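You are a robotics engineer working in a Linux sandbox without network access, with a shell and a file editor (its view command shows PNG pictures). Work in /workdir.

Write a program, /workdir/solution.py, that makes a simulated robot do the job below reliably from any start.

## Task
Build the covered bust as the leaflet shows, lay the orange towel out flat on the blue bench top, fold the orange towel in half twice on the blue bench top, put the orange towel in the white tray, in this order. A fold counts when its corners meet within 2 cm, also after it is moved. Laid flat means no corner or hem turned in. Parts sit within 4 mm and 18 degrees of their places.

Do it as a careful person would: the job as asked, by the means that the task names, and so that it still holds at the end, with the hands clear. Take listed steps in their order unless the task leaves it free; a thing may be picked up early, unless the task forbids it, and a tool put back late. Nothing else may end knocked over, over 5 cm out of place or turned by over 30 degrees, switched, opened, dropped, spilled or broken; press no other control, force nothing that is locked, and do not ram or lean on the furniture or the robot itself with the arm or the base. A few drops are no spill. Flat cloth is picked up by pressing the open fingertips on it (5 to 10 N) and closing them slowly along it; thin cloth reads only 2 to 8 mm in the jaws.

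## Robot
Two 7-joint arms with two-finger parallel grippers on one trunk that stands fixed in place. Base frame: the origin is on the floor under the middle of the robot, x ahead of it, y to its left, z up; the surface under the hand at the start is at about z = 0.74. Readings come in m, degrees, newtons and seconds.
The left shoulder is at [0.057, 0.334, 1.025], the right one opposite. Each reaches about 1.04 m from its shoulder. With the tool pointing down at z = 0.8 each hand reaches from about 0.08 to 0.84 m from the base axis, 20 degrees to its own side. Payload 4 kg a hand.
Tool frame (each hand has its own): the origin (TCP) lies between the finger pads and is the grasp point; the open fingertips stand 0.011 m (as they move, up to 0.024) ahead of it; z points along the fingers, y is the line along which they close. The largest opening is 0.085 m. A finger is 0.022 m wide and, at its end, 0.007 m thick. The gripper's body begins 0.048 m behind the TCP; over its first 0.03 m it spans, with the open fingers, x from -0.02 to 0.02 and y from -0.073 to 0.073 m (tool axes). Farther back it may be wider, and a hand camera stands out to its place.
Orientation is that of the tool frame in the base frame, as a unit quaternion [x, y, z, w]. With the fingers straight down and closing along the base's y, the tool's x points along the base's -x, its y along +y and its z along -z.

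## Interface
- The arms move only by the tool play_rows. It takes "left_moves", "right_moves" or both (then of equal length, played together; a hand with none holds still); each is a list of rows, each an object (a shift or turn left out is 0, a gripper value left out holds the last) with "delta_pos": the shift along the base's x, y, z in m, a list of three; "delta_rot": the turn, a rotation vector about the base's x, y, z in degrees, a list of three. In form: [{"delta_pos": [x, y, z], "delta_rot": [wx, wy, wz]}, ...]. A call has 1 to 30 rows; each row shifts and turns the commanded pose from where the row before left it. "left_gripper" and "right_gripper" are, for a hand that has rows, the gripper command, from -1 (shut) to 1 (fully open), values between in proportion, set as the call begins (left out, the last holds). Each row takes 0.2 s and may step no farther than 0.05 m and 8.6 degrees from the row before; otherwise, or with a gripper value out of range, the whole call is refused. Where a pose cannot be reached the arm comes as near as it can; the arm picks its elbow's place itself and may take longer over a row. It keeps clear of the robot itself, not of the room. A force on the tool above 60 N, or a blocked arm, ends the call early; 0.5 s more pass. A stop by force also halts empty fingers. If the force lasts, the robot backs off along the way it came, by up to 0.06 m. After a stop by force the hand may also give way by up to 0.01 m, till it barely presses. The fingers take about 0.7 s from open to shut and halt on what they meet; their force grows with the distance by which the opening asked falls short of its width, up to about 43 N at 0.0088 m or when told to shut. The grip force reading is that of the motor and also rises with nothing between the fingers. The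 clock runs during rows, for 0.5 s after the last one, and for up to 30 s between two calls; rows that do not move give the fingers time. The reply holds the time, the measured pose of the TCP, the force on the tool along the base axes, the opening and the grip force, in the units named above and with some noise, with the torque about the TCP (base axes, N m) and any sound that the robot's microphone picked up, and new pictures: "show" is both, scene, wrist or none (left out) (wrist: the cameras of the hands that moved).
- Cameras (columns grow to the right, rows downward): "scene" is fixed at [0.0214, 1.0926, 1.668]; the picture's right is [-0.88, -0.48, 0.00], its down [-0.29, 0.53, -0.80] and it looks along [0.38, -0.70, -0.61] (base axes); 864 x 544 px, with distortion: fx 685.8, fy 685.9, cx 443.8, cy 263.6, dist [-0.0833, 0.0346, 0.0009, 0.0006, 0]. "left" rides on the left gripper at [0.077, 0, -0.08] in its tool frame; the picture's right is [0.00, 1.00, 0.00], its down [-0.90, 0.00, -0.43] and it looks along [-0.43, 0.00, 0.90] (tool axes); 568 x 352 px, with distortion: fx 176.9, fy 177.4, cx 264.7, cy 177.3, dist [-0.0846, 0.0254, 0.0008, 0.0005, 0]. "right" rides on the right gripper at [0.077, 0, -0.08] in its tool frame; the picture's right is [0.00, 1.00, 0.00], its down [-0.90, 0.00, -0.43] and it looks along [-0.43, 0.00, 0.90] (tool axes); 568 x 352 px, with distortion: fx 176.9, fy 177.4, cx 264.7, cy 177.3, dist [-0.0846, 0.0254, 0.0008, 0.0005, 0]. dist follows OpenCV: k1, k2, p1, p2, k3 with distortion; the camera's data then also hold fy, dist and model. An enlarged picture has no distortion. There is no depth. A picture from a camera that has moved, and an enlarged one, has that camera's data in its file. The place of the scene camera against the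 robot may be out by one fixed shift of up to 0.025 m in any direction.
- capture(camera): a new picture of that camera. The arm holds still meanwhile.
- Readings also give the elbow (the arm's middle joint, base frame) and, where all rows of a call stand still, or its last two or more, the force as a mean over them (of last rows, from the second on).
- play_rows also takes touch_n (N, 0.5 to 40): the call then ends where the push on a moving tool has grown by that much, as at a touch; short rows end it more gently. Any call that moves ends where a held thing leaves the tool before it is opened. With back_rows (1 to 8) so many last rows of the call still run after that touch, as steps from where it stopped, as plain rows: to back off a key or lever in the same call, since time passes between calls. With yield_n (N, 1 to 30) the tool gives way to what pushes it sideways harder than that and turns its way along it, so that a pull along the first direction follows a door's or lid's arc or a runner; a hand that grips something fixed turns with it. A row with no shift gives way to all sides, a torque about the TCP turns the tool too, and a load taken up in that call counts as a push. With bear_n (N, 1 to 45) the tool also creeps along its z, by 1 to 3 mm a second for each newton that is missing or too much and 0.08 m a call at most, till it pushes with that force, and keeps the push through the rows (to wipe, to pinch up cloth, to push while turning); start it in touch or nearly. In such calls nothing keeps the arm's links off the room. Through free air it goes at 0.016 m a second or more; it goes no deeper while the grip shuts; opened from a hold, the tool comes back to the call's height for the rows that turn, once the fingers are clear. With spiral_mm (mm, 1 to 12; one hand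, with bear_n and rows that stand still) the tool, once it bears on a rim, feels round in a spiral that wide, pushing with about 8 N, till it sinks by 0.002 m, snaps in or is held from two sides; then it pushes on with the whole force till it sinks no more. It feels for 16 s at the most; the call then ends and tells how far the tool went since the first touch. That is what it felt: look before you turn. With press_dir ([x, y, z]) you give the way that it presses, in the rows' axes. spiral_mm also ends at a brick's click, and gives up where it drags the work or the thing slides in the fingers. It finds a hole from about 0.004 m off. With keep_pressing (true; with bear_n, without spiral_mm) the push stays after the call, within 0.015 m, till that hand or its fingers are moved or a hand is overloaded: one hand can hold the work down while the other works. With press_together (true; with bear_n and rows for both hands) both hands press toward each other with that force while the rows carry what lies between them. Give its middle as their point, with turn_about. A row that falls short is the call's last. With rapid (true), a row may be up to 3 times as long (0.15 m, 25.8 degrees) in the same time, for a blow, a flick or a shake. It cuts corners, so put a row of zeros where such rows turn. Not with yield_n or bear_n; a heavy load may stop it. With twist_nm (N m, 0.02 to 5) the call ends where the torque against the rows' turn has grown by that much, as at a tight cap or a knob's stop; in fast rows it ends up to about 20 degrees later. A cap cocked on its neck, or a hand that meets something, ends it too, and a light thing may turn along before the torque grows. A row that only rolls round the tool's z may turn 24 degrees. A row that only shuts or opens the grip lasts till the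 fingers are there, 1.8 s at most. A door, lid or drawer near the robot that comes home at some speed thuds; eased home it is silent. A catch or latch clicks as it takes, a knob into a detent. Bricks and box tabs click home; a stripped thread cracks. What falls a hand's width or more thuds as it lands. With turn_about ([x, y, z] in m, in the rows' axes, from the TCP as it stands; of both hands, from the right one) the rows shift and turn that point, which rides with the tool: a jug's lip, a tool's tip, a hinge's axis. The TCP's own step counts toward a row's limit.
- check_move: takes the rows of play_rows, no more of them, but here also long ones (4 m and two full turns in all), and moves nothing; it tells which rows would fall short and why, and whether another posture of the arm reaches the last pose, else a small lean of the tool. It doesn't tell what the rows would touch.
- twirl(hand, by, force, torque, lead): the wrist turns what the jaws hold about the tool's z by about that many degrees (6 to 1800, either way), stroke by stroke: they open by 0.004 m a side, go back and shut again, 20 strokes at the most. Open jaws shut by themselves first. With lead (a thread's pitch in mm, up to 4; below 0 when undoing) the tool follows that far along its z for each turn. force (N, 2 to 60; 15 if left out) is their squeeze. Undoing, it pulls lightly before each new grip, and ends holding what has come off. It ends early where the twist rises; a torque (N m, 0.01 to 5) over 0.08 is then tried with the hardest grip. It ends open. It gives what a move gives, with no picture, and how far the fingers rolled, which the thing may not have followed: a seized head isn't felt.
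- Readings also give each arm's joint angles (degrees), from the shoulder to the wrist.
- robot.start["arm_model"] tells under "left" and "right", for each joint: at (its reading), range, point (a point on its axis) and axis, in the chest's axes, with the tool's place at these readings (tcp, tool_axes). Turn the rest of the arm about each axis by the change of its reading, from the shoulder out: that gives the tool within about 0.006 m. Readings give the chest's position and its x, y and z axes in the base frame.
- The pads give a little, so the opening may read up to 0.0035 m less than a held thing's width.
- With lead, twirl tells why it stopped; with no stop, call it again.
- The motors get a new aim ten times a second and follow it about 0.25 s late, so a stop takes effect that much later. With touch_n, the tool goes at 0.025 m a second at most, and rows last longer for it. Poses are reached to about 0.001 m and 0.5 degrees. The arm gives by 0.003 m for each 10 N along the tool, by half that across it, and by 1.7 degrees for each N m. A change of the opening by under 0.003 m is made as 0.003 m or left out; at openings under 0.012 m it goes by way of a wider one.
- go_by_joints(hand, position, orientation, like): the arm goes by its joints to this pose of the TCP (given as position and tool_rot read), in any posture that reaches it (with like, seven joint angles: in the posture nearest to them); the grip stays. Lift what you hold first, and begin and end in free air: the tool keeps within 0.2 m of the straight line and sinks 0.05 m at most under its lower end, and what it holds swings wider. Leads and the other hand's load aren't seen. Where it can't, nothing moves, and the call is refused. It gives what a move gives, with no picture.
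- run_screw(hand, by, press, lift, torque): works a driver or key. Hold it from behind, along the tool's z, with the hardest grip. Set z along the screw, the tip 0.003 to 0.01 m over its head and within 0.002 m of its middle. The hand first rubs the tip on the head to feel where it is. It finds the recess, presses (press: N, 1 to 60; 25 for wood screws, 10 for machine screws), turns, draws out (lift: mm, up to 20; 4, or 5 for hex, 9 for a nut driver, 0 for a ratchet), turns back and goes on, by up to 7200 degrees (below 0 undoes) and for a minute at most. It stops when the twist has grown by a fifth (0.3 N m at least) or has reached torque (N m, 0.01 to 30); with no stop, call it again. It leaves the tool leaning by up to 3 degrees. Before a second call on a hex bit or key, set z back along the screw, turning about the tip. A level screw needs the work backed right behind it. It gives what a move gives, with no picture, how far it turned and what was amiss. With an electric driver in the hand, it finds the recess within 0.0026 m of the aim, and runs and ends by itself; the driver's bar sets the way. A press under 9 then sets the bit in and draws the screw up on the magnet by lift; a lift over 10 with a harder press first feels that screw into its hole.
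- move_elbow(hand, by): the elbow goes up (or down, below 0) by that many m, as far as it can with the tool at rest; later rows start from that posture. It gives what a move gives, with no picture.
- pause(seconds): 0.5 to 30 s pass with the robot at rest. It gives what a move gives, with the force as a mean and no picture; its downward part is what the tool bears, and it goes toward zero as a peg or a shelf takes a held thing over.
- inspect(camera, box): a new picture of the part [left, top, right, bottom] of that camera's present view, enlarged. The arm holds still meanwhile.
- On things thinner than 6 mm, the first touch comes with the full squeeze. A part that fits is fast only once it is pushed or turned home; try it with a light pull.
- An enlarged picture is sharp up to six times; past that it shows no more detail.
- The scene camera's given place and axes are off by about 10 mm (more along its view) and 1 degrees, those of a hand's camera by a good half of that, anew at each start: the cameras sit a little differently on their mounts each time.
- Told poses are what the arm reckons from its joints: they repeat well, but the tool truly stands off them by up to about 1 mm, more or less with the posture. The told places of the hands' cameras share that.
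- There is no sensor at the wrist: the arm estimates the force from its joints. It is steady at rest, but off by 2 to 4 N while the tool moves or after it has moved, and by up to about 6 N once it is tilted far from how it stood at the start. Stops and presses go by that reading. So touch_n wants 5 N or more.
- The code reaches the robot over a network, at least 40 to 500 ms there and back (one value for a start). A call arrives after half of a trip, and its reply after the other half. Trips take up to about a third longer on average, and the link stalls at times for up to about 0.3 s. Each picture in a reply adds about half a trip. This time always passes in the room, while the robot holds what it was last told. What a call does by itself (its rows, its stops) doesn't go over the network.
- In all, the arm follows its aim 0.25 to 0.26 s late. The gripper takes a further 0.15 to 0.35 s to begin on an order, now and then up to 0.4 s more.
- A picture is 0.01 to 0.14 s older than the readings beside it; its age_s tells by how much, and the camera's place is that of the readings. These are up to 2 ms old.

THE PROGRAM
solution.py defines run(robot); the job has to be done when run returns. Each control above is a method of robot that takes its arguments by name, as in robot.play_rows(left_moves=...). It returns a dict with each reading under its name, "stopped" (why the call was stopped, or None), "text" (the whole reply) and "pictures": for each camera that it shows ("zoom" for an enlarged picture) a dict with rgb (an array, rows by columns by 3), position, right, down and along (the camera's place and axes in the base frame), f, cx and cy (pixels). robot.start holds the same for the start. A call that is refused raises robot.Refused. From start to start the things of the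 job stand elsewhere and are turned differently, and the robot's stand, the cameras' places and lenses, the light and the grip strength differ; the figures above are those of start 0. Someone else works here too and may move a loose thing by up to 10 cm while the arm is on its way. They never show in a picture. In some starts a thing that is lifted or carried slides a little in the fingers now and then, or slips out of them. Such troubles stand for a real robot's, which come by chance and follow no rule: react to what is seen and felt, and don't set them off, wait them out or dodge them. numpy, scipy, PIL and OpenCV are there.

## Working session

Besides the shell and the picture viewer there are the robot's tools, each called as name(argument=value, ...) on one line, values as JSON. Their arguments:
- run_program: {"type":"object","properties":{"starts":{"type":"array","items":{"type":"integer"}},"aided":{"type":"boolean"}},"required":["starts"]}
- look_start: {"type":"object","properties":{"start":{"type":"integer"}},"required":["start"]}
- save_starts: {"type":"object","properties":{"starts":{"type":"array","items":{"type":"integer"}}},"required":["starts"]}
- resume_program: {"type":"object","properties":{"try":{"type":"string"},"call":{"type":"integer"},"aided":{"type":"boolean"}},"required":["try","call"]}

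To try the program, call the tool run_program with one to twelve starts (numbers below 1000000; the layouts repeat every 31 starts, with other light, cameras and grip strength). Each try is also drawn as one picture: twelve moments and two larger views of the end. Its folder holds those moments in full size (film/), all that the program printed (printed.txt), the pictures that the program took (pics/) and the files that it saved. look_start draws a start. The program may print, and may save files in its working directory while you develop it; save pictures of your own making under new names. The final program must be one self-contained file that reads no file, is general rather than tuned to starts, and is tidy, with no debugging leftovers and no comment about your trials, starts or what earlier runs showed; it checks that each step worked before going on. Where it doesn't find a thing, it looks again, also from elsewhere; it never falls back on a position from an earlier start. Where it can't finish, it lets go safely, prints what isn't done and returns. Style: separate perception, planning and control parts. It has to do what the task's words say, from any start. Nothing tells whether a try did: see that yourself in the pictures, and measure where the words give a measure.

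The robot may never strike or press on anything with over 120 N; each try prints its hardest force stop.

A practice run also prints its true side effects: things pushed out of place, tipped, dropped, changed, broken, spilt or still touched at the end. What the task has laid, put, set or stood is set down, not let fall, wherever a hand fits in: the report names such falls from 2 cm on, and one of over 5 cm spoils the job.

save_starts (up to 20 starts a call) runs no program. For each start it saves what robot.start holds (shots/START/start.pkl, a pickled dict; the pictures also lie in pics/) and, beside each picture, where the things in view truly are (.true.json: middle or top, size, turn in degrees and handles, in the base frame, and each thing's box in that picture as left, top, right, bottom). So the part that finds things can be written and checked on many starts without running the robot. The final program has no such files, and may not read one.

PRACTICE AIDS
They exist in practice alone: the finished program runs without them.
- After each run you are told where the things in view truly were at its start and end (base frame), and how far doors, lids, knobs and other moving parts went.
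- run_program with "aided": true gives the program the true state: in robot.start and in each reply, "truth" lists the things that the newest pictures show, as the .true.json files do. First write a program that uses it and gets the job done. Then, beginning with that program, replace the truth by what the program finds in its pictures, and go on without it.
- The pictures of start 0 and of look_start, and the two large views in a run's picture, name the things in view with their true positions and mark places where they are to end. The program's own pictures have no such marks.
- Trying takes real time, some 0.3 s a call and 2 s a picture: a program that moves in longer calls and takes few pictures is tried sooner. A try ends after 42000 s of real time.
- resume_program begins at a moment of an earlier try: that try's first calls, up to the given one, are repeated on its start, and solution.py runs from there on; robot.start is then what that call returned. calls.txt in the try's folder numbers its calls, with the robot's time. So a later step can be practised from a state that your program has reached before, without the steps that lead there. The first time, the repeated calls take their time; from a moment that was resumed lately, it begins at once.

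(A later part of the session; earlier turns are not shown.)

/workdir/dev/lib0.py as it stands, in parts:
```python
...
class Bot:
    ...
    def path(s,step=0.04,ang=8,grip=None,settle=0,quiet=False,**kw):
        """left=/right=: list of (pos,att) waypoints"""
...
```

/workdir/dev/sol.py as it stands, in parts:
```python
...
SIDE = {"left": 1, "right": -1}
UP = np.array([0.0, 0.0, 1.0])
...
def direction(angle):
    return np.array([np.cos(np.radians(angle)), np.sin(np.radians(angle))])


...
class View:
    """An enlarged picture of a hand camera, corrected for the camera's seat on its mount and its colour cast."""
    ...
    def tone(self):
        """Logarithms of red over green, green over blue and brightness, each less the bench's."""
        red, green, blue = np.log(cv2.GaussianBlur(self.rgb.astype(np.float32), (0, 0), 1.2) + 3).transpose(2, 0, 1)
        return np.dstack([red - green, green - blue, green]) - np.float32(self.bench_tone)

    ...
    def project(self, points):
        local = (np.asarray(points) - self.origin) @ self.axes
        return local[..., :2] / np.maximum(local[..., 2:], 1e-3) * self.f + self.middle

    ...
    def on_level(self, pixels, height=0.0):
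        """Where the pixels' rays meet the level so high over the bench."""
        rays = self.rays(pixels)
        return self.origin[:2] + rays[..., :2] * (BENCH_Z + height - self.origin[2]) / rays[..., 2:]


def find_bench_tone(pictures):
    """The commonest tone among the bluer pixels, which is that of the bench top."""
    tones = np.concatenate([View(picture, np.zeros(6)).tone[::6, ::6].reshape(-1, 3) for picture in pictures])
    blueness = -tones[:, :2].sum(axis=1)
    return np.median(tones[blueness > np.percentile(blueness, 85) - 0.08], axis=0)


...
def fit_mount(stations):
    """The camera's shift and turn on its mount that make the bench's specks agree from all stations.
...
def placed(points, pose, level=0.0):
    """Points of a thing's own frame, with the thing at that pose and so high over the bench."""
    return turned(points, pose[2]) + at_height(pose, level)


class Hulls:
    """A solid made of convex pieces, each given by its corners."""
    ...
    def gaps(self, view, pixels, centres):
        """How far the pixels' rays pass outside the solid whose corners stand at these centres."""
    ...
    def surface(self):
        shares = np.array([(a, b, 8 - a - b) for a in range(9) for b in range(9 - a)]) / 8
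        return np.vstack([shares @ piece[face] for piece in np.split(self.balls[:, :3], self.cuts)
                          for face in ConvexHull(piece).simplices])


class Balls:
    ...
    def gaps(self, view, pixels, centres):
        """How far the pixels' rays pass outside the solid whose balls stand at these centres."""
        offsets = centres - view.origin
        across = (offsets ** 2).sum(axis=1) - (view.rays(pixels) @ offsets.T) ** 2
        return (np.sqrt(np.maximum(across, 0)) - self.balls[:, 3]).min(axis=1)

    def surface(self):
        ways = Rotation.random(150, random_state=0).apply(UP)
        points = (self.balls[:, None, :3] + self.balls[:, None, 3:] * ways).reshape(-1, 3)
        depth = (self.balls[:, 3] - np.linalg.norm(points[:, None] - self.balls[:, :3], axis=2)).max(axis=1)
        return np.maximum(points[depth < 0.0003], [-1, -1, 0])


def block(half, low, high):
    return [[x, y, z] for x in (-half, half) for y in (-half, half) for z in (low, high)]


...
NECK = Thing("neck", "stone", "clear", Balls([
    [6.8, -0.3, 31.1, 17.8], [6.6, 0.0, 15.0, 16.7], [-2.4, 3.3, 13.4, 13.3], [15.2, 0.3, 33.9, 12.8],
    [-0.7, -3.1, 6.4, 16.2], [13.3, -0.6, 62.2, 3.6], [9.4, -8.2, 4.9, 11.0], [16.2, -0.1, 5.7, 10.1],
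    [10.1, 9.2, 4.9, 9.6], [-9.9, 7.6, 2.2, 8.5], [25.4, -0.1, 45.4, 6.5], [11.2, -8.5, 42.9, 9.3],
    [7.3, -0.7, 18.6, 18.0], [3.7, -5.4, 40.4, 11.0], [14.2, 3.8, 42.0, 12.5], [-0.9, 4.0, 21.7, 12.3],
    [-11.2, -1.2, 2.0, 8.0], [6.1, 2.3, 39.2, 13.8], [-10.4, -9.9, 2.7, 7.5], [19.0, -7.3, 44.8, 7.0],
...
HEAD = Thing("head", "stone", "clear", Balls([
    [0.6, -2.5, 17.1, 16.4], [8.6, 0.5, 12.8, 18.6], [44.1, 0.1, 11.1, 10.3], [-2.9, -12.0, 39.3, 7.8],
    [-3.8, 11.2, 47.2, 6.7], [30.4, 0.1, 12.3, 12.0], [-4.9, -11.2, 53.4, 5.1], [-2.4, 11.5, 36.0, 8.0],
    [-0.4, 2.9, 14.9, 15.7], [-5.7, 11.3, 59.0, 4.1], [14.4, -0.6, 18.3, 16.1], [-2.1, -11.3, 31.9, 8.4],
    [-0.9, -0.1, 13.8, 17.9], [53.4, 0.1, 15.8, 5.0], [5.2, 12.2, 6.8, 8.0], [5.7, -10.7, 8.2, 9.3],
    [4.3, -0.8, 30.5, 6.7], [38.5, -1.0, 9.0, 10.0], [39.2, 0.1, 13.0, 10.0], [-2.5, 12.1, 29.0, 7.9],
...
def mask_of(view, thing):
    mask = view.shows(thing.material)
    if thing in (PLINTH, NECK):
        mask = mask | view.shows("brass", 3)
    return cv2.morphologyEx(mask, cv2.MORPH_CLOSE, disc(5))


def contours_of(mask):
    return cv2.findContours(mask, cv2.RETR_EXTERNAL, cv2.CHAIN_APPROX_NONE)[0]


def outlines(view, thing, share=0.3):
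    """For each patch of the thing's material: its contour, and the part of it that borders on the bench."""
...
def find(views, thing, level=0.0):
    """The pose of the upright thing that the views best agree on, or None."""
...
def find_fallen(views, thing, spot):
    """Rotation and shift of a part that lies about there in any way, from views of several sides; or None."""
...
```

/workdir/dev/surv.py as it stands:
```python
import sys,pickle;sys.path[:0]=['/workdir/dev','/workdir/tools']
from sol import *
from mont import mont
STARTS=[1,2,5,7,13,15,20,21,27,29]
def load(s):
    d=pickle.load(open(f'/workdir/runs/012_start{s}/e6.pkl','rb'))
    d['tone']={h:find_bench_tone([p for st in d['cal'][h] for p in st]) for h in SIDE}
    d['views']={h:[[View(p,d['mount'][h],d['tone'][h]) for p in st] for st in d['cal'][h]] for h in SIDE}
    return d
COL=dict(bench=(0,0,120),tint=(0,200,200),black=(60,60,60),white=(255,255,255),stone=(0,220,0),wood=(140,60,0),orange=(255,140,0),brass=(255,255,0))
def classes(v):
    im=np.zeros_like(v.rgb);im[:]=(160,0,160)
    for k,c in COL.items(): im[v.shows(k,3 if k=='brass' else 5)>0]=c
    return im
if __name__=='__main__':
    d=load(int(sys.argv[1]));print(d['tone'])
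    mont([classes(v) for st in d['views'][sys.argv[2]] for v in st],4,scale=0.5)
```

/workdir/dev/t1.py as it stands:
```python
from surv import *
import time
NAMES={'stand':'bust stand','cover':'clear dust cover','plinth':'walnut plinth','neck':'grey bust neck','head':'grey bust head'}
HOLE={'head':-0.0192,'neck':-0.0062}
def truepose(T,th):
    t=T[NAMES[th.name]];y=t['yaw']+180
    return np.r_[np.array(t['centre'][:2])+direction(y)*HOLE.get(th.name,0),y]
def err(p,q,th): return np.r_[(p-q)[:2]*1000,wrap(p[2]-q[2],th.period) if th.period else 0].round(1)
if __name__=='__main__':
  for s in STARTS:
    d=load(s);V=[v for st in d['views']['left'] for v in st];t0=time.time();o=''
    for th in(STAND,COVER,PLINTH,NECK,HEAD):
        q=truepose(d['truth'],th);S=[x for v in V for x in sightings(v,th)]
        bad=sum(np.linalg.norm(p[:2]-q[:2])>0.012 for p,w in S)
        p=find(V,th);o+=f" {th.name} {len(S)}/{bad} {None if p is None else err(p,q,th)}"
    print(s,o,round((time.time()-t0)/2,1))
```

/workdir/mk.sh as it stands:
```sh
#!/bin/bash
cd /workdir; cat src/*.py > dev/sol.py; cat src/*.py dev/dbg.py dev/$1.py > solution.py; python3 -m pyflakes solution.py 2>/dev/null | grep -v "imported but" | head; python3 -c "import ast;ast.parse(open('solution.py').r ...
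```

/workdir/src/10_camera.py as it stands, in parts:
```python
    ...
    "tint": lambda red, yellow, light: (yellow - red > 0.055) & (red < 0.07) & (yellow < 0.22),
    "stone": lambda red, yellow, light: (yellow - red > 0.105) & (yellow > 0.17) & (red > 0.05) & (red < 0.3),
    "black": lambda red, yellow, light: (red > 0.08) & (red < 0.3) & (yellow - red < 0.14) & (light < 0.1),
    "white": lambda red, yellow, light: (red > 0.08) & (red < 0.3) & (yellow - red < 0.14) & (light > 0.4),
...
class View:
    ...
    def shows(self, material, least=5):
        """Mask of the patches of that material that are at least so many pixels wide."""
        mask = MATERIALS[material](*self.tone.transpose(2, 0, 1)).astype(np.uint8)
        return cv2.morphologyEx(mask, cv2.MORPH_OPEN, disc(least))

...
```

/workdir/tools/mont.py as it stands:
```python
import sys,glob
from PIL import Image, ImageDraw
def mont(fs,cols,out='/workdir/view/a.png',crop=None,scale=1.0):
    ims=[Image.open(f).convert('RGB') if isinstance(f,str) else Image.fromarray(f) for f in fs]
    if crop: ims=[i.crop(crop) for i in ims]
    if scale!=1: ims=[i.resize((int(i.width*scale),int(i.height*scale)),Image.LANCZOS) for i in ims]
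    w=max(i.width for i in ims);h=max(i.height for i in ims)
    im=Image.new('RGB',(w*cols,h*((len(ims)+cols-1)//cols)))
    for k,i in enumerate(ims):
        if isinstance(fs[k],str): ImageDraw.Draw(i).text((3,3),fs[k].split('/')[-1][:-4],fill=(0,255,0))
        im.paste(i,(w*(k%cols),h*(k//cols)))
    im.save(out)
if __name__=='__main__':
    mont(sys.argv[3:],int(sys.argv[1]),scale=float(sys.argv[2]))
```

run_program(starts=[0,1,4,5,9,12,18,22], aided=true)

```text
start 0: the program ran to its end; ended at 466 s after 345 calls; force stops 0; side effects: none; picture: runs/017_start0/film.png
truly, at the start (base frame, m): walnut plinth middle [0.505, 0.332, 0.761], turned -121.0 degrees; grey bust neck middle [0.436, 0.429, 0.772], turned 59.0 degrees; grey bust head middle [0.427, 0.18, 0.773], turned -22.0 degrees; clear dust cover middle [0.668, 0.507, 0.825], turned 28.0 degrees; orange towel middle [0.556, -0.039, 0.758], its own corners [[0.532, 0.002, 0.741], [0.645, 0.035, 0.761], [0.614, -0.051, 0.775], [0.482, -0.156, 0.741]], 30% lying open; blue bench top top [0.72, 0.0, 0.74], turned -90.0 degrees; white tray top [0.56, -0.37, 0.744], turned -90.0 degrees; bust stand middle [0.665, 0.29, 0.757], turned -90.0 degrees; white tray middle [0.56, -0.37, 0.755], turned -90.0 degrees
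truly, at the end (base frame, m): walnut plinth middle [0.666, 0.267, 0.781], turned -91.0 degrees; grey bust neck middle [0.649, 0.325, 0.779], turned -106.0 degrees; grey bust head middle [0.454, 0.065, 0.754], turned 30.0 degrees; clear dust cover middle [0.668, 0.507, 0.825], turned 28.0 degrees; orange towel middle [0.556, -0.039, 0.758], its own corners [[0.532, 0.002, 0.741], [0.645, 0.035, 0.761], [0.614, -0.051, 0.775], [0.482, -0.156, 0.741]], 30% lying open; blue bench top top [0.72, 0.0, 0.74], turned -90.0 degrees; white tray top [0.56, -0.37, 0.744], turned -90.0 degrees; white tray middle [0.56, -0.37, 0.755], turned -90.0 degrees; bust stand middle [0.665, 0.29, 0.757], turned -90.0 degrees
Trouble('the neck was not found upright')

start 1: the program ran to its end; ended at 246 s after 252 calls; force stops 0; side effects: none; picture: runs/017_start1/film.png
truly, at the start (base frame, m): walnut plinth middle [0.424, 0.153, 0.761], turned -116.0 degrees; grey bust neck middle [0.521, 0.388, 0.772], turned -122.0 degrees; grey bust head middle [0.532, 0.096, 0.773], turned 123.0 degrees; clear dust cover middle [0.708, 0.323, 0.825], turned -138.0 degrees; orange towel middle [0.571, -0.214, 0.759], its own corners [[0.532, -0.182, 0.741], [0.63, -0.111, 0.754], [0.62, -0.21, 0.769], [0.516, -0.348, 0.741]], 30% lying open; blue bench top top [0.72, -0.15, 0.74], turned -90.0 degrees; white tray top [0.56, -0.52, 0.744], turned -90.0 degrees; bust stand middle [0.665, 0.14, 0.757], turned -90.0 degrees; white tray middle [0.56, -0.52, 0.755], turned -90.0 degrees; leaflet middle [0.876, -0.218, 0.873], turned -78.0 degrees
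truly, at the end (base frame, m): walnut plinth middle [0.665, 0.117, 0.781], turned -91.0 degrees; grey bust neck middle [0.556, 0.314, 0.76], turned 168.0 degrees; grey bust head middle [0.532, 0.096, 0.773], turned 123.0 degrees; clear dust cover middle [0.708, 0.323, 0.825], turned -138.0 degrees; orange towel middle [0.571, -0.214, 0.759], its own corners [[0.532, -0.182, 0.741], [0.63, -0.111, 0.754], [0.62, -0.21, 0.769], [0.516, -0.348, 0.741]], 30% lying open; blue bench top top [0.72, -0.15, 0.74], turned -90.0 degrees; white tray top [0.56, -0.52, 0.744], turned -90.0 degrees; bust stand middle [0.665, 0.14, 0.757], turned -90.0 degrees; white tray middle [0.56, -0.52, 0.755], turned -90.0 degrees
Trouble('the neck was not found upright')

start 4: the program ran to its end; ended at 258 s after 147 calls; force stops 0; side effects: none; picture: runs/017_start4/film.png
truly, at the start (base frame, m): walnut plinth middle [0.52, 0.414, 0.761], turned 36.0 degrees; grey bust neck middle [0.529, 0.272, 0.772], turned 62.0 degrees; grey bust head middle [0.59, 0.171, 0.773], turned 95.0 degrees; clear dust cover middle [0.729, 0.473, 0.825], turned -143.0 degrees; orange towel middle [0.665, -0.067, 0.759], its own corners [[0.633, -0.01, 0.741], [0.769, -0.003, 0.756], [0.706, -0.095, 0.756], [0.555, -0.161, 0.741]], 31% lying open; blue bench top top [0.77, -0.05, 0.74], turned -90.0 degrees; white tray top [0.61, -0.42, 0.744], turned -90.0 degrees; bust stand middle [0.715, 0.24, 0.757], turned -90.0 degrees; white tray middle [0.61, -0.42, 0.755], turned -90.0 degrees
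truly, at the end (base frame, m): walnut plinth middle [0.716, 0.218, 0.781], turned -1.0 degrees; grey bust neck middle [0.716, 0.224, 0.814], turned -91.0 degrees; grey bust head middle [0.716, 0.25, 0.863], turned -90.0 degrees; clear dust cover middle [0.714, 0.24, 0.839], turned -144.0 degrees; orange towel middle [0.665, -0.067, 0.759], its own corners [[0.633, -0.01, 0.741], [0.769, -0.003, 0.756], [0.706, -0.095, 0.756], [0.555, -0.161, 0.741]], 31% lying open; blue bench top top [0.77, -0.05, 0.74], turned -90.0 degrees; white tray top [0.61, -0.42, 0.744], turned -90.0 degrees; white tray middle [0.61, -0.42, 0.755], turned -90.0 degrees

start 5: the program ran to its end; ended at 264 s after 177 calls; force stops 0; side effects: none; picture: runs/017_start5/film.png
truly, at the start (base frame, m): walnut plinth middle [0.495, 0.329, 0.761], turned -165.0 degrees; grey bust neck middle [0.598, 0.328, 0.772], turned -34.0 degrees; grey bust head middle [0.536, 0.19, 0.773], turned 81.0 degrees; clear dust cover middle [0.644, 0.464, 0.825], turned -102.0 degrees; orange towel middle [0.654, -0.065, 0.758], its own corners [[0.619, -0.019, 0.741], [0.747, 0.034, 0.756], [0.72, -0.073, 0.77], [0.588, -0.175, 0.741]], 32% lying open; blue bench top top [0.77, -0.05, 0.74], turned -90.0 degrees; white tray top [0.61, -0.42, 0.744], turned -90.0 degrees; bust stand middle [0.715, 0.24, 0.757], turned -90.0 degrees; white tray middle [0.61, -0.42, 0.755], turned -90.0 degrees; leaflet middle [0.903, -0.102, 0.873], turned -82.0 degrees
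truly, at the end (base frame, m): walnut plinth middle [0.716, 0.217, 0.781], turned 179.0 degrees; grey bust neck middle [0.716, 0.222, 0.814], turned -91.0 degrees; grey bust head middle [0.716, 0.249, 0.863], turned -91.0 degrees; clear dust cover middle [0.716, 0.238, 0.839], turned -103.0 degrees; orange towel middle [0.654, -0.065, 0.758], its own corners [[0.619, -0.019, 0.741], [0.747, 0.034, 0.756], [0.72, -0.073, 0.77], [0.588, -0.175, 0.741]], 32% lying open; blue bench top top [0.77, -0.05, 0.74], turned -90.0 degrees; white tray top [0.61, -0.42, 0.744], turned -90.0 degrees; white tray middle [0.61, -0.42, 0.755], turned -90.0 degrees

start 9: the program ran to its end; ended at 270 s after 195 calls; force stops 0; side effects: none; picture: runs/017_start9/film.png
truly, at the start (base frame, m): walnut plinth middle [0.552, 0.253, 0.761], turned -163.0 degrees; grey bust neck middle [0.596, 0.389, 0.772], turned 78.0 degrees; grey bust head middle [0.575, 0.111, 0.773], turned -65.0 degrees; clear dust cover middle [0.735, 0.426, 0.825], turned -176.0 degrees; orange towel middle [0.629, -0.119, 0.758], its own corners [[0.608, -0.066, 0.741], [0.75, -0.051, 0.751], [0.694, -0.164, 0.759], [0.528, -0.199, 0.741]], 33% lying open; blue bench top top [0.77, -0.05, 0.74], turned -90.0 degrees; white tray top [0.61, -0.42, 0.744], turned -90.0 degrees; bust stand middle [0.715, 0.24, 0.757], turned -90.0 degrees; white tray middle [0.61, -0.42, 0.755], turned -90.0 degrees
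truly, at the end (base frame, m): walnut plinth middle [0.716, 0.217, 0.781], turned 179.0 degrees; grey bust neck middle [0.716, 0.222, 0.814], turned -91.0 degrees; grey bust head middle [0.717, 0.247, 0.863], turned -91.0 degrees; clear dust cover middle [0.717, 0.24, 0.839], turned -177.0 degrees; orange towel middle [0.629, -0.119, 0.758], its own corners [[0.608, -0.066, 0.741], [0.75, -0.051, 0.751], [0.694, -0.164, 0.759], [0.528, -0.199, 0.741]], 33% lying open; blue bench top top [0.77, -0.05, 0.74], turned -90.0 degrees; white tray top [0.61, -0.42, 0.744], turned -90.0 degrees; white tray middle [0.61, -0.42, 0.755], turned -90.0 degrees

start 12: the program ran to its end; ended at 367 s after 202 calls; force stops 0; side effects: none; picture: runs/017_start12/film.png
truly, at the start (base frame, m): walnut plinth middle [0.419, 0.492, 0.761], turned -64.0 degrees; grey bust neck middle [0.528, 0.168, 0.772], turned 89.0 degrees; grey bust head middle [0.481, 0.315, 0.773], turned -29.0 degrees; clear dust cover middle [0.592, 0.48, 0.825], turned -163.0 degrees; orange towel middle [0.557, -0.023, 0.758], its own corners [[0.512, 0.022, 0.741], [0.629, 0.066, 0.753], [0.609, -0.052, 0.789], [0.476, -0.15, 0.741]], 32% lying open; blue bench top top [0.67, 0.0, 0.74], turned -90.0 degrees; white tray top [0.51, -0.37, 0.744], turned -90.0 degrees; bust stand middle [0.615, 0.29, 0.757], turned -90.0 degrees
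truly, at the end (base frame, m): walnut plinth middle [0.615, 0.269, 0.781], turned -91.0 degrees; grey bust neck middle [0.615, 0.274, 0.814], turned -91.0 degrees; grey bust head middle [0.615, 0.3, 0.863], turned -90.0 degrees; clear dust cover middle [0.616, 0.289, 0.839], turned -164.0 degrees; orange towel middle [0.557, -0.023, 0.758], its own corners [[0.512, 0.023, 0.741], [0.629, 0.066, 0.753], [0.609, -0.052, 0.789], [0.476, -0.15, 0.741]], 32% lying open; blue bench top top [0.67, 0.0, 0.74], turned -90.0 degrees; white tray top [0.51, -0.37, 0.744], turned -90.0 degrees; white tray middle [0.51, -0.37, 0.755], turned -90.0 degrees; bust stand middle [0.615, 0.29, 0.757], turned -90.0 degrees

start 18: the program ran to its end; ended at 228 s after 141 calls; force stops 0; side effects: none; picture: runs/017_start18/film.png
truly, at the start (base frame, m): walnut plinth middle [0.601, 0.163, 0.761], turned 174.0 degrees; grey bust neck middle [0.639, 0.076, 0.772], turned -17.0 degrees; grey bust head middle [0.49, 0.196, 0.773], turned -108.0 degrees; clear dust cover middle [0.689, 0.457, 0.825], turned -153.0 degrees; orange towel middle [0.735, -0.092, 0.759], its own corners [[0.711, -0.057, 0.741], [0.793, -0.005, 0.769], [0.769, -0.092, 0.766], [0.64, -0.213, 0.741]], 31% lying open; blue bench top top [0.77, -0.05, 0.74], turned -90.0 degrees; white tray top [0.61, -0.42, 0.744], turned -90.0 degrees; bust stand middle [0.715, 0.24, 0.757], turned -90.0 degrees
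truly, at the end (base frame, m): walnut plinth middle [0.715, 0.218, 0.781], turned -177.0 degrees; grey bust neck middle [0.714, 0.223, 0.814], turned -85.0 degrees; grey bust head middle [0.715, 0.249, 0.863], turned -93.0 degrees; clear dust cover middle [0.717, 0.24, 0.839], turned -155.0 degrees; orange towel middle [0.735, -0.092, 0.759], its own corners [[0.711, -0.057, 0.741], [0.793, -0.005, 0.769], [0.769, -0.092, 0.766], [0.64, -0.213, 0.741]], 31% lying open; blue bench top top [0.77, -0.05, 0.74], turned -90.0 degrees; white tray top [0.61, -0.42, 0.744], turned -90.0 degrees; white tray middle [0.61, -0.42, 0.755], turned -90.0 degrees

start 22: the program ran to its end; ended at 233 s after 142 calls; force stops 0; side effects: none; picture: runs/017_start22/film.png
truly, at the start (base frame, m): walnut plinth middle [0.574, 0.04, 0.761], turned -67.0 degrees; grey bust neck middle [0.655, -0.012, 0.772], turned 135.0 degrees; grey bust head middle [0.456, 0.101, 0.773], turned -57.0 degrees; clear dust cover middle [0.577, 0.326, 0.825], turned -127.0 degrees; orange towel middle [0.654, -0.228, 0.758], its own corners [[0.637, -0.184, 0.741], [0.76, -0.161, 0.758], [0.701, -0.265, 0.774], [0.575, -0.326, 0.741]], 31% lying open; blue bench top top [0.77, -0.15, 0.74], turned -90.0 degrees; white tray top [0.61, -0.52, 0.744], turned -90.0 degrees; bust stand middle [0.715, 0.14, 0.757], turned -90.0 degrees; white tray middle [0.61, -0.52, 0.755], turned -90.0 degrees; leaflet middle [0.896, -0.2, 0.873], turned -98.0 degrees
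truly, at the end (base frame, m): walnut plinth middle [0.715, 0.118, 0.781], turned -91.0 degrees; grey bust neck middle [0.715, 0.124, 0.814], turned -93.0 degrees; grey bust head middle [0.717, 0.149, 0.863], turned -95.0 degrees; clear dust cover middle [0.716, 0.14, 0.839], turned -127.0 degrees; orange towel middle [0.654, -0.228, 0.758], its own corners [[0.637, -0.184, 0.741], [0.76, -0.161, 0.758], [0.701, -0.265, 0.774], [0.575, -0.326, 0.741]], 31% lying open; blue bench top top [0.77, -0.15, 0.74], turned -90.0 degrees; white tray top [0.61, -0.52, 0.744], turned -90.0 degrees
```

```bash
cd /workdir/runs; for s in 0 1 5 9 12; do echo == $s; sed -n '/DROPPED/,$p' 017_start$s/log.txt | grep -v -E "nose|seated|peg |sight stand|surveyed (cover|stand)|bare|carried True|gripped|pressed|sight (plinth|cover)|grasp " | sed 's/| w \([0-9.]*\).*/w\1/; s/array//g' | cut -c1-190 | head -$([ $s = 0 ] && echo 42 || echo 20); done; grep -h bare 017*/log.txt | awk '{print $4,$5}' | sort | uniq -c | tr '\n' ';'
```

```text
== 0
#70 t76 DROPPED head w85.1
#83 t101 probe 0 [[ 0.7 -0.1  0.1]] w45.9
#86 t107 released plinth true-est [ 2.2 -0.5] z 0 yaw 0.5 tilt 0 w66.0
#90 t112 sight neck true-est [ 0.5 -0.7] z 0 yaw -0.2 tilt 0 w84.8
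  STOP 136.3 stopped in row 6 (left hand): the force on the tool changed by as much as was asked
  STOP 143.8 stopped in row 3 (left hand): it sank and bears again, or is held from two sides
#101 t144 probe 0 [[ 0.9  0.3 20.4]
 [ 0.5  6.3  6.6]] w37.3
#104 t150 released neck true-est [-17.3  50.2] z -33 yaw -15.5 tilt 92 w58.1
#139 t180 surveyed neck None w85.1
#139 t180 surveyed head None w85.1
#147 t197 fallen [453.1  81.1] None neck true-est [194.1 237.9] z 9 yaw 74.0 tilt 92 w85.1
#155 t213 fallen [666.  322.4] None neck true-est [-18.7  -3.3] z 9 yaw 74.0 tilt 92 w85.1
#159 t213 fallen [1068.8 -387.5] None neck true-est [-421.5  706.5] z 9 yaw 74.0 tilt 92 w85.1
#167 t228 fallen [1068.4  496.3] None neck true-est [-421.1 -177.3] z 9 yaw 74.0 tilt 92 w85.1
#198 t257 surveyed neck None w85.1
#198 t257 surveyed head None w85.1
#206 t274 fallen [456.2  80. ] None neck true-est [191. 239.] z 9 yaw 74.0 tilt 92 w85.1
#214 t290 fallen [666.2 322.5] None neck true-est [-18.9  -3.5] z 9 yaw 74.0 tilt 92 w85.1
#218 t290 fallen [1067.3 -425. ] None neck true-est [-420.  744.] z 9 yaw 74.0 tilt 92 w85.1
#226 t305 fallen [1066.7  492.5] None neck true-est [-419.4 -173.5] z 9 yaw 74.0 tilt 92 w85.1
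#257 t334 surveyed neck None w85.1
#257 t334 surveyed head None w85.1
#265 t351 fallen [456.3  79. ] None neck true-est [191.  240.1] z 9 yaw 74.0 tilt 92 w85.1
#273 t366 fallen [666.2 322.5] None neck true-est [-18.9  -3.5] z 9 yaw 74.0 tilt 92 w85.1
#277 t366 fallen [1066.7 -456.2] None neck true-est [-419.4  775.3] z 9 yaw 74.0 tilt 92 w85.1
#285 t383 fallen [1066.6  420. ] None neck true-est [-419.3 -101. ] z 9 yaw 74.0 tilt 92 w85.1
#316 t414 surveyed neck None w85.1
#316 t414 surveyed head None w85.1
#325 t433 fallen [666.6 323. ] None neck true-est [-19.3  -4. ] z 9 yaw 74.0 tilt 92 w85.1
#333 t450 fallen [454.1  81.8] None neck true-est [193.2 237.3] z 9 yaw 74.0 tilt 92 w85.1
#337 t450 fallen [1067.4 -420. ] None neck true-est [-420.1  739. ] z 9 yaw 74.0 tilt 92 w85.1
#345 t466 fallen [962.5 640. ] None neck true-est [-315.2 -321. ] z 9 yaw 74.0 tilt 92 w85.1
Traceback (most recent call last):
  File "solution.py", line 1228, in run
    B.build()
    ~~~~~~~^^
  File "solution.py", line 952, in build
    self.add(self.order[len(built)], goal)
    ~~~~~~~~^^^^^^^^^^^^^^^^^^^^^^^^^^^^^^
  File "solution.py", line 1020, in add
    self.locate(thing)
== 1
#70 t62 DROPPED neck w84.7
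#83 t84 probe 0 [[ 0.7 -0.6  0.2]] w45.9
#86 t89 released plinth true-est [1.1 0.6] z 0 yaw 0.0 tilt 0 w66.0
#90 t94 sight neck None w84.7
#92 t96 sight neck None w84.7
#123 t117 surveyed neck true-est [-9.9 -0.4] z -13 yaw -82.5 tilt 87 w84.7
#123 t117 surveyed head true-est [0.9 2.1] z 0 yaw 4.6 tilt 0 w84.7
#125 t121 sight neck None w84.7
#127 t123 sight neck None w84.7
#158 t145 surveyed neck true-est [-6.7 -3. ] z -13 yaw 45.8 tilt 87 w84.7
#158 t145 surveyed head true-est [0.9 2.4] z 0 yaw 4.4 tilt 0 w84.7
#160 t150 sight neck None w84.7
#162 t151 sight neck None w84.7
#193 t174 surveyed neck true-est [-6.8 -2.5] z -13 yaw 47.6 tilt 87 w84.7
#193 t174 surveyed head true-est [1.3 1.5] z 0 yaw 0.1 tilt 0 w84.7
#195 t179 sight neck None w84.7
#197 t181 sight neck None w84.7
#228 t204 surveyed neck None w84.7
#228 t204 surveyed head true-est [1.1 2.8] z 0 yaw 5.2 tilt 0 w84.7
#236 t220 fallen [ 852.3 -208.4] None neck true-est [-302.3  523.7] z -13 yaw -12.0 tilt 87 w84.7
== 5
#70 t84 DROPPED neck w85.3
#83 t108 probe 0 [[ 0.3 -0.3  0.6]] w45.9
#86 t114 released plinth true-est [2.5 1. ] z 0 yaw 0.2 tilt 0 w66.0
#90 t120 sight neck None w85.3
#92 t122 sight neck true-est [ -25.2 -135.8] z 0 yaw 29.3 tilt 0 w85.3
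#94 t124 sight neck None w85.3
#125 t152 surveyed neck true-est [1.8 2. ] z 0 yaw 1.1 tilt 0 w84.9
#125 t152 surveyed head true-est [1.3 1.1] z 0 yaw 0.7 tilt 0 w84.9
#127 t156 sight neck true-est [1.8 0.9] z 0 yaw 0.4 tilt 0 w85.3
#136 t175 probe 0 [[ 0.5 -0.1  0.1]] w37.2
#139 t181 released neck true-est [1.6 1.2] z 0 yaw 1.2 tilt 0 w58.0
#143 t186 sight head true-est [1.2 0.8] z 0 yaw 0.6 tilt 0 w85.3
#154 t215 probe 0 [[0.4 0.7 0.7]] w40.0
#157 t221 released head true-est [1.3 1.7] z -0 yaw 0.2 tilt 0 w60.1
#170 t251 down [ 0.4 -0.4 -0.2] w27.6
#172 t255 released cover true-est [2.1 0.4] z 0 yaw 0.0 tilt 0 w60.8
#174 t258 cover check cover None w85.3
#174 t258 done w85.3
205.8717384338379
== 9
#70 t63 DROPPED head w84.7
#83 t84 probe 0 [[ 0.4 -0.6  0.3]] w45.9
#86 t89 released plinth true-est [ 1.2 -0.1] z 0 yaw 0.0 tilt 0 w65.9
#90 t94 sight neck true-est [-0.1  1.1] z 0 yaw -0.2 tilt 0 w84.7
#101 t120 probe 0 [[0.3 0.6 0.4]] w37.4
#104 t125 released neck true-est [ 0.7 -0.5] z 0 yaw 0.0 tilt 0 w58.1
#108 t130 sight head None w85.1
#110 t131 sight head None w85.1
#141 t151 surveyed head None w85.1
#149 t165 fallen [594.1 104.6] (([ 53.3,  83.8, -11.2]), ([593.2,  78.8, 762.6])) head true-est [16.4  2.5] z -19 yaw 149.0 tilt 96 w85.1
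#150 t165 righting (([0.6, 0.1, 0.8]), ([ 50. , -23.1, -27.6])) (([0.6, 0.1, 0.8]), ([251.1, -10.9, -59.8])) 0.013138569216786477 w85.1
#154 t178 righting grip w16.6
  STOP 191.2 stopped in row 8 (left hand): the force on the tool changed by as much as was asked
#158 t191 righting set [-0.4 -0.3  0.6] w16.6
#162 t198 sight head true-est [-0.6  0.2] z 0 yaw 0.8 tilt 0 w84.7
#171 t220 probe 0 [[0.6 0.4 1.5]] w40.0
#174 t226 released head true-est [ 0.8 -0.1] z -0 yaw 0.0 tilt 0 w59.9
#188 t257 down [0.5 0.  0.5] w27.8
#190 t261 released cover true-est [1.4 0.9] z 0 yaw 0.0 tilt 0 w60.3
#192 t264 cover check cover true-est [0.1 0.6] z 0 yaw 0.0 tilt 0 w85.1
== 12
#70 t97 DROPPED head w85.1
  STOP 125.0 stopped in row 7 (left hand): the force on the tool changed by as much as was asked
#83 t125 probe 0 [[0.5 0.4 0.6]] w46.0
#86 t131 released plinth true-est [ 1.4 -0.5] z 0 yaw -0.0 tilt 0 w65.9
#90 t137 sight neck true-est [-0.5  0.6] z 0 yaw 0.6 tilt 0 w85.1
#101 t167 probe 0 [[ 0.1 -0.4  0.8]] w37.2
#104 t174 released neck true-est [-0.9  0.5] z 0 yaw -0.0 tilt 0 w58.3
#108 t179 sight head None w85.1
#110 t182 sight head None w85.1
#141 t216 surveyed head None w85.1
#149 t231 fallen [ 881.3 -249.1] None head true-est [-431.9  416.5] z -19 yaw 45.0 tilt 96 w85.1
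#152 t239 travel short (([0.3, 0.2, 0.9]), ([180. ,  27.9, -11. ])) (([0.3, 0.2, 0.9]), ([192. ,  23. ,  -8.8])) [44.1, -3.2, 9.4, 145.3, 24.4, 15.1, -68.9] w85.1
#157 t247 fallen [450.5 180.1] (([ 68. , -71.8, -15.2]), ([427.7, 189.8, 763.9])) head true-est [ -1.1 -12.7] z -19 yaw 45.0 tilt 96 w85.1
#158 t247 righting (([0.5, 0.2, 0.8]), ([130. , -30.9,  36.8])) (([0.4, 0.1, 0.8]), ([283.6, -15.7,  48.3])) 0.014964738359526752 w85.1
#159 t256 travel short (([0.5, 0.1, 0.8]), ([130. , -30.9,  36.8])) (([0.5, 0.1, 1. ]), ([128.5, -26.1,  30.9])) [38.3, 54.2, 17.5, 47.0, 3.3, 117.1, 29.0] w33.6
#162 t268 righting grip w18.8
  STOP 280.7 stopped in row 8 (left hand): the force on the tool changed by as much as was asked
#166 t281 righting set [1.2 0.2 0.8] w18.8
#170 t289 sight head true-est [-0.6  0. ] z 0 yaw 0.5 tilt 0 w84.7
#179 t313 probe 0 [[0.9 0.1 0.2]] w40.1
     12 cover 0.00;     11 head 0.00;     10 neck 0.00;      8 plinth 0.00;     22 stand 0.00;      1 stand 0.01;      1 stand 0.06;      1 stand 0.07;      1 stand 0.08;      1 stand 0.11;
```

```bash
cd /workdir; sed -n '/DROPPED/,$p' runs/017_start0/log.txt | sed -n '9,22p' | cut -c1-140; P=runs/017_start0/pics; F=$(ls $P/*_zoom.png | sed -n '57,62p;87,94p'); echo $F | sed 's/runs[^ ]*pics\///g'; python3 tools/mont.py 4 0.55 $F $(ls runs/017_start1/pics/*_zoom.png | sed -n '59,60p')
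```

```text
#80 t98 carried True | w 45.9 F [-0.5, 0.8, 1.5] j7 81
#81 t98 bare stand 0.00 | w 45.9 F [-0.5, 0.8, 1.5] j7 81
#83 t101 probe 0 [[ 0.7 -0.1  0.1]] | w 45.9 F [-1.0, -0.3, 3.9] j7 80
#84 t103 pressed [ 1.8 -0.1  0.1] | w 45.9 F [-4.8, 0.4, 19.9] j7 80
#86 t107 released plinth true-est [ 2.2 -0.5] z 0 yaw 0.5 tilt 0 | w 66.0 F [-0.5, -0.8, -0.1] j7 80
#88 t110 sight stand true-est [ 0.6 -0.2] z 0 yaw 90.0 tilt 0 | w 84.8 F [-1.0, -2.2, 1.4] j7 90
#88 t110 nose 89.44263342396428 | w 84.8 F [-1.0, -2.2, 1.4] j7 90
#88 t110 seated plinth 1.00 | w 84.8 F [-1.0, -2.2, 1.4] j7 90
#88 t110 peg [0.4 0.4] | w 84.8 F [-1.0, -2.2, 1.4] j7 90
#90 t112 sight neck true-est [ 0.5 -0.7] z 0 yaw -0.2 tilt 0 | w 84.8 F [0.8, 0.5, 0.8] j7 112
#90 t112 grasp [0. 0. 0.] gap 0.033 | w 84.8 F [0.8, 0.5, 0.8] j7 112
#92 t119 bare neck 0.00 | w 58.1 F [-0.4, -1.5, 0.8] j7 -35
#95 t126 gripped | w 37.3 F [-0.4, 0.1, 2.0] j7 -33
#97 t133 carried True | w 37.3 F [0.0, 1.0, -0.1] j7 72
109_zoom.png 117_zoom.png 127_zoom.png 129_zoom.png 135_zoom.png 136_zoom.png 170_zoom.png 172_zoom.png 175_zoom.png 177_zoom.png 179_zoom.png 181_zoom.png 182_zoom.png 184_zoom.png
```

View /workdir/view/a.png

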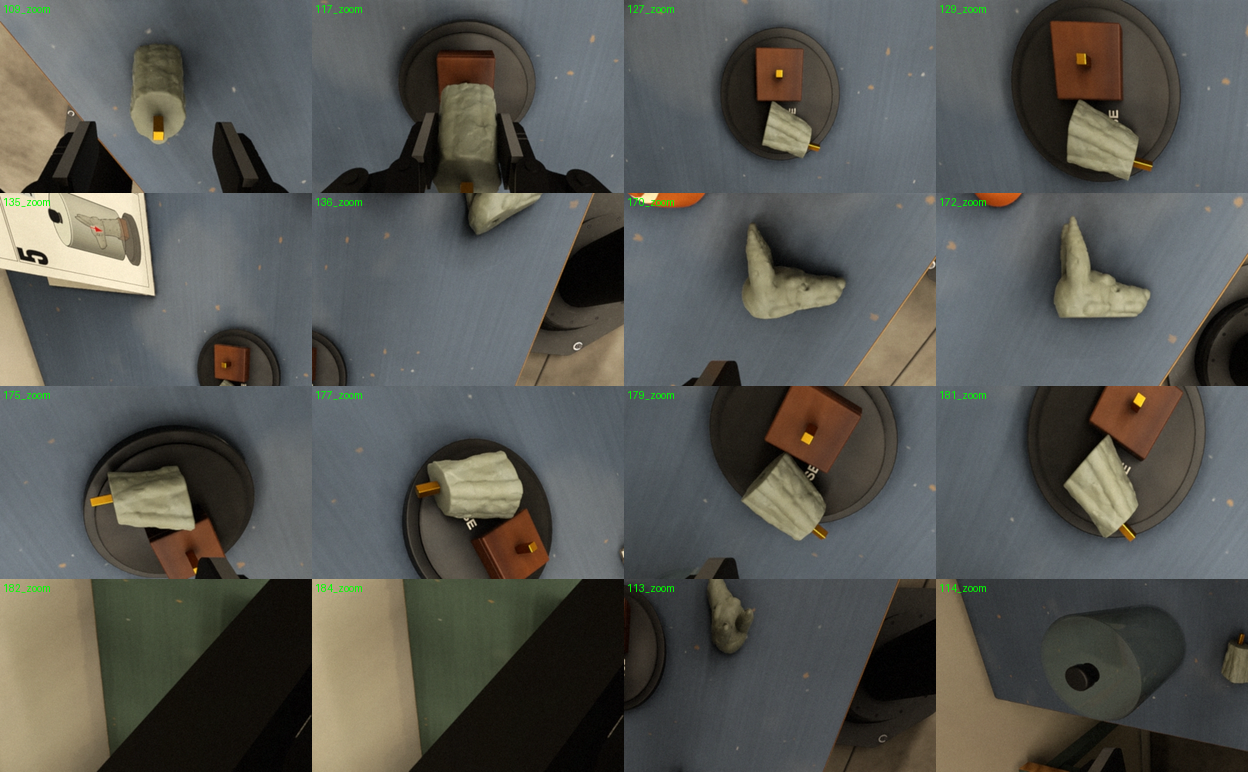

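```bash
cd /workdir; cat runs/017_start0/pics/175_zoom.json | head -c 600; cat > dev/runv.py <<'EOF'
import sys,json,glob,os,pickle;sys.path[:0]=['/workdir/dev','/workdir/tools']
import sol
sol.debug=lambda *a,**k:None
from sol import *
from mont import mont
from PIL import Image
def pic(f):
    j=json.load(open(f[:-4]+'.json'));j['rgb']=np.array(Image.open(f).convert('RGB'))
    for k in('position','right','down','along'): j[k]=np.array(j[k])
    return j
class Run:
    def __init__(s,d):
        s.d=d='/workdir/runs/'+d;s.files=sorted(glob.glob(d+'/pics/*_zoom.png'))
        c=d+'/cal.pkl'
        if not os.path.exists(c):
            P=[pic(f) for f in s.files[:48]];S={h:[P[8*i+4*k:8*i+4*k+4] for i in range(6)] for k,h in enumerate(SIDE)}
            pickle.dump(({h:fit_mount(S[h]) for h in SIDE},{h:find_bench_tone(sum(S[h],[])) for h in SIDE}),open(c,'wb'))
        s.mount,s.tone=pickle.load(open(c,'rb'))
    def view(s,n,h='left'): return View(pic(f'{s.d}/pics/{n:03d}_zoom.png'),s.mount[h],s.tone[h])
    def survey(s): return [View(pic(f),s.mount[h],s.tone[h]) for i,f in enumerate(s.files[:48]) for h in [list(SIDE)[i//4%2]]]
EOF
cd dev; cat > t10.py <<'EOF'
from runv import *
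from t1 import load,truepose,STARTS,err
np.set_printoptions(precision=1,suppress=True,linewidth=200)
S=NECK.solid.surface();ang=np.arange(0,360,30);D=np.array([direction(a) for a in ang])
Z=[0,0.024,0.048];C=np.array([[0.004,0],[0.007,0],[0.012,0]])
r0=np.array([[((S[abs(S[:,2]-z)<0.005][:,:2]-c)@d).max() for d in D] for z,c in zip(Z,C)])
peg=np.array(block(0.003,0.048,0.064))+[0.0137,0,0]
def solid(r): return Hulls(np.vstack([np.c_[c+q[:,None]*D,np.full(12,z)] for q,c,z in zip(r.reshape(3,12),C,Z)]),peg)
obs=[]
for s in STARTS:
    d=load(s);V=[v for st in d['views']['left'] for v in st];q=truepose(d['truth'],NECK);p=find(V,NECK)
    q[:2]=p[:2]
    for v in V:
        for ct,px in outlines(v,NECK,0.8):
            if np.linalg.norm(v.on_level(px.mean(0),0.025)-q[:2])<0.025: obs.append((v,px[::3],q))
R=Run('017_start0');L=[R.view(n) for n in(175,177,179,181)]
th=NECK._replace(solid=solid(r0),tolerance=0.003);f=find_fallen(L,th,np.array([0.666,0.322]));print(f[0].apply(UP),f[1],len(obs))
LP=[max(contours_of(mask_of(v,NECK)),key=cv2.contourArea)[::8,0].astype(float) for v in L]
def res(x):
    so=solid(x[:36]/1000);Rr=Rotation.from_rotvec(x[36:39]*0.02)*f[0]
    return np.concatenate([so.gaps(v,px,placed(so.balls[:,:3],q))*1000 for v,px,q in obs]+[so.gaps(v,px,Rr.apply(so.balls[:,:3])+f[1]+x[39:]/1000)*2000 for v,px in zip(L,LP)]+[(x[:36]-r0.ravel()*1000)*0.3])
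fit=least_squares(res,np.r_[r0.ravel()*1000,np.zeros(6)],loss='soft_l1',max_nfev=15)
print(np.percentile(abs(fit.fun),[50,75,90]));so=solid(fit.x[:36]/1000)
print((so.balls[:36,:2]*1000).round(1).reshape(3,12,2).tolist())
th=NECK._replace(solid=so);t=find_fallen(L,th,np.array([0.666,0.322]));print(t and (t[0].apply(UP),t[1]*1000))
for s in STARTS:
    d=load(s);V=[v for st in d['views']['left'] for v in st];q=truepose(d['truth'],NECK);print(err(find(V,th),q,th),err(find(V,NECK),q,th))
EOF
python3 t10.py
```

```text
{"position": [0.6653, 0.4537, 0.9991], "right": [0.8661, -0.4999, -0.0037], "down": [-0.4488, -0.7809, 0.4343], "along": [-0.22, -0.3745, -0.9007], "f": 645.4, "cx": 119.7, "cy": 180.6, "age_s": 0.026}[ 1.  -0.1  0.2] [0.6 0.3 0.8] 60
[0.6 1.1 2.4]
[[[24.8, 0.0], [19.9, 9.2], [14.2, 17.7], [4.0, 18.3], [-6.1, 17.4], [-17.6, 12.4], [-18.9, 0.0], [-17.6, -12.5], [-6.4, -18.0], [4.0, -18.2], [14.0, -17.4], [19.6, -9.0]], [[25.3, 0.0], [22.3, 8.9], [14.9, 13.6], [7.0, 15.4], [-2.4, 16.3], [-10.8, 10.3], [-14.4, 0.0], [-9.3, -9.4], [-3.1, -17.5], [7.0, -18.4], [16.8, -17.1], [25.1, -10.5]], [[33.4, 0.0], [26.4, 8.3], [20.1, 14.0], [12.0, 16.4], [4.1, 13.7], [-6.1, 10.4], [-3.7, 0.0], [-5.2, -9.9], [3.7, -14.3], [12.0, -16.2], [19.9, -13.7], [26.1, -8.2]]]
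None
[-1.1 -1.8  0.2] [-1.1 -1.2  0. ]
[ 2.8 -1.  -1.4] [ 2.5 -1.4  0.9]
[-1.3 -1.8 -1.6] [-1.7 -1.4 -0.2]
[-0.5 -0.5  3.7] [-0.4 -0.6  3.9]
[-4.7  1.1 -0.3] [-4.3  1.1  1.5]
[ 0.3 -2.5  0.6] [ 0.7 -1.5  0. ]
[1.2 1.  1.5] [0.2 1.2 1.2]
[ 0.9  0.4 -0.1] [1.5 0.4 0.8]
[-0.4  1.2  5.1] [-0.7  0.2  0.9]
[-0.4  0.4 -0.5] [-0.5  0.3  2.1]
```

```bash
cd /workdir/dev; sed -i '/^for s in STARTS:\n    d=load(s);V/,$d' t10.py; python3 - <<'EOF'
s=open('t10.py').read();s=s[:s.index("th=NECK._replace(solid=so)")]
s+='''
x=fit.x;Rr=Rotation.from_rotvec(x[36:39]*0.02)*f[0];P=Rr.apply(so.balls[:,:3])+f[1]+x[39:]/1000;ims=[]
for v,px in zip(L,LP):
    im=v.rgb.copy()
    for p in px: cv2.circle(im,tuple(p.astype(int)),1,(255,0,0),-1)
    for pc in np.split(v.project(P),so.cuts): cv2.polylines(im,[cv2.convexHull(pc.astype(np.int32))],True,(0,255,0),1)
    ims.append(im)
mont(ims,2)
'''
open('t10.py','w').write(s)
EOF
python3 t10.py >/dev/null
```

```text
(no output)
```

View /workdir/view/a.png

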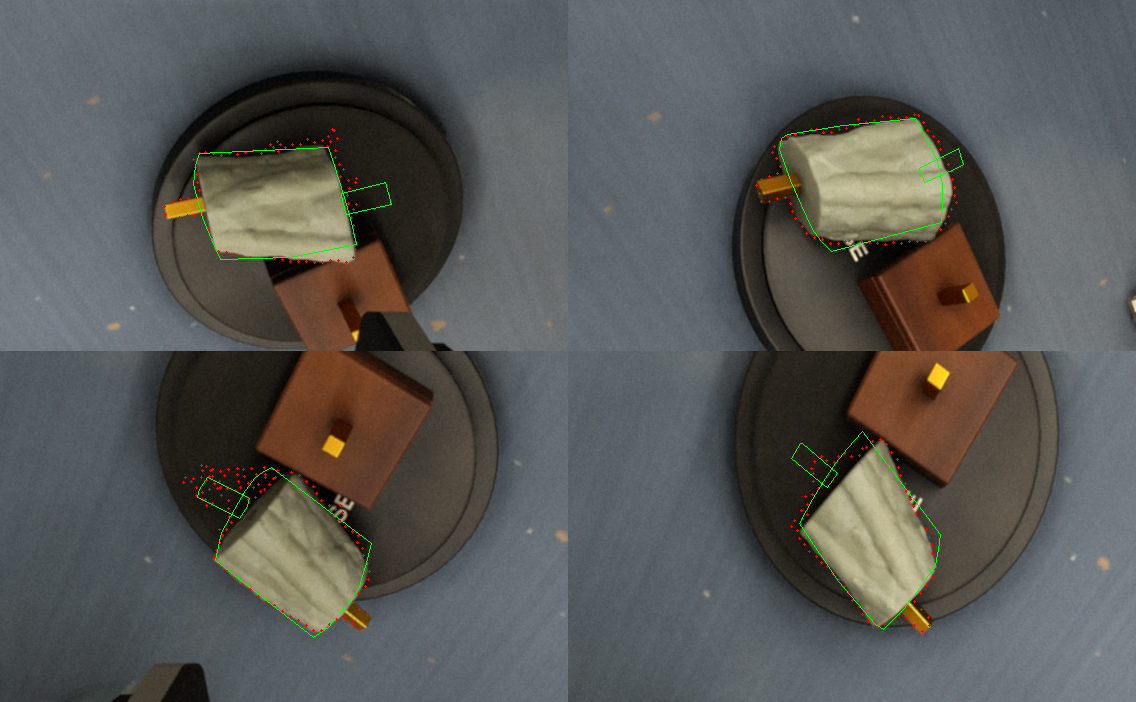

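```bash
cd /workdir; python3 - <<'EOF'
p='src/10_camera.py';s=open(p).read()
s=s.replace('''    "stone": lambda red, yellow, light: (yellow - red > 0.105) & (yellow > 0.17) & (red > 0.05) & (red < 0.3),
''','''    "stone": lambda red, yellow, light: ((yellow - red > 0.105) & (yellow > 0.17) & (red > 0.05) & (red < 0.3)
                                         & (light > -1.0)),
''')
open(p,'w').write(s)
EOF
./mk.sh b3; cd dev; python3 - <<'EOF'
from runv import *
R=Run('017_start0')
for n in (175,179):
    v=R.view(n);m=v.shows('stone')>0;print(np.percentile(v.tone[m][:,2],[1,3,5,10,20,50]).round(2))
from t1 import load,STARTS
for s in STARTS:
    d=load(s);o=[]
    for v in [v for st in d['views']['left'] for v in st]:
        for th in (HEAD,):
            for ct,px in outlines(v,th,0.9):
                if 1500<cv2.contourArea(ct)<20000:
                    m=cv2.fillPoly(np.zeros(v.rgb.shape[:2],np.uint8),[ct],1)>0;o+=list(v.tone[m][:,2])
    print(s,np.percentile(o,[1,3,5,10,20,50]).round(2))
EOF
```

```text
[-0.87 -0.59 -0.51 -0.43 -0.26  0.3 ]
[-0.9  -0.76 -0.63 -0.32 -0.06  0.26]
1 [-0.79 -0.63 -0.53 -0.35 -0.13  0.23]
2 [-0.92 -0.78 -0.7  -0.56 -0.34  0.09]
5 [-0.81 -0.67 -0.58 -0.43 -0.25  0.25]
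7 [-0.88 -0.76 -0.67 -0.54 -0.36  0.04]
13 [-0.95 -0.78 -0.69 -0.56 -0.35  0.11]
15 [-0.86 -0.67 -0.54 -0.36 -0.15  0.27]
20 [-0.91 -0.76 -0.68 -0.55 -0.36  0.24]
21 [-0.87 -0.75 -0.67 -0.53 -0.32  0.1 ]
27 [-0.93 -0.82 -0.75 -0.6  -0.4   0.04]
29 [-0.81 -0.69 -0.63 -0.49 -0.3   0.16]
```

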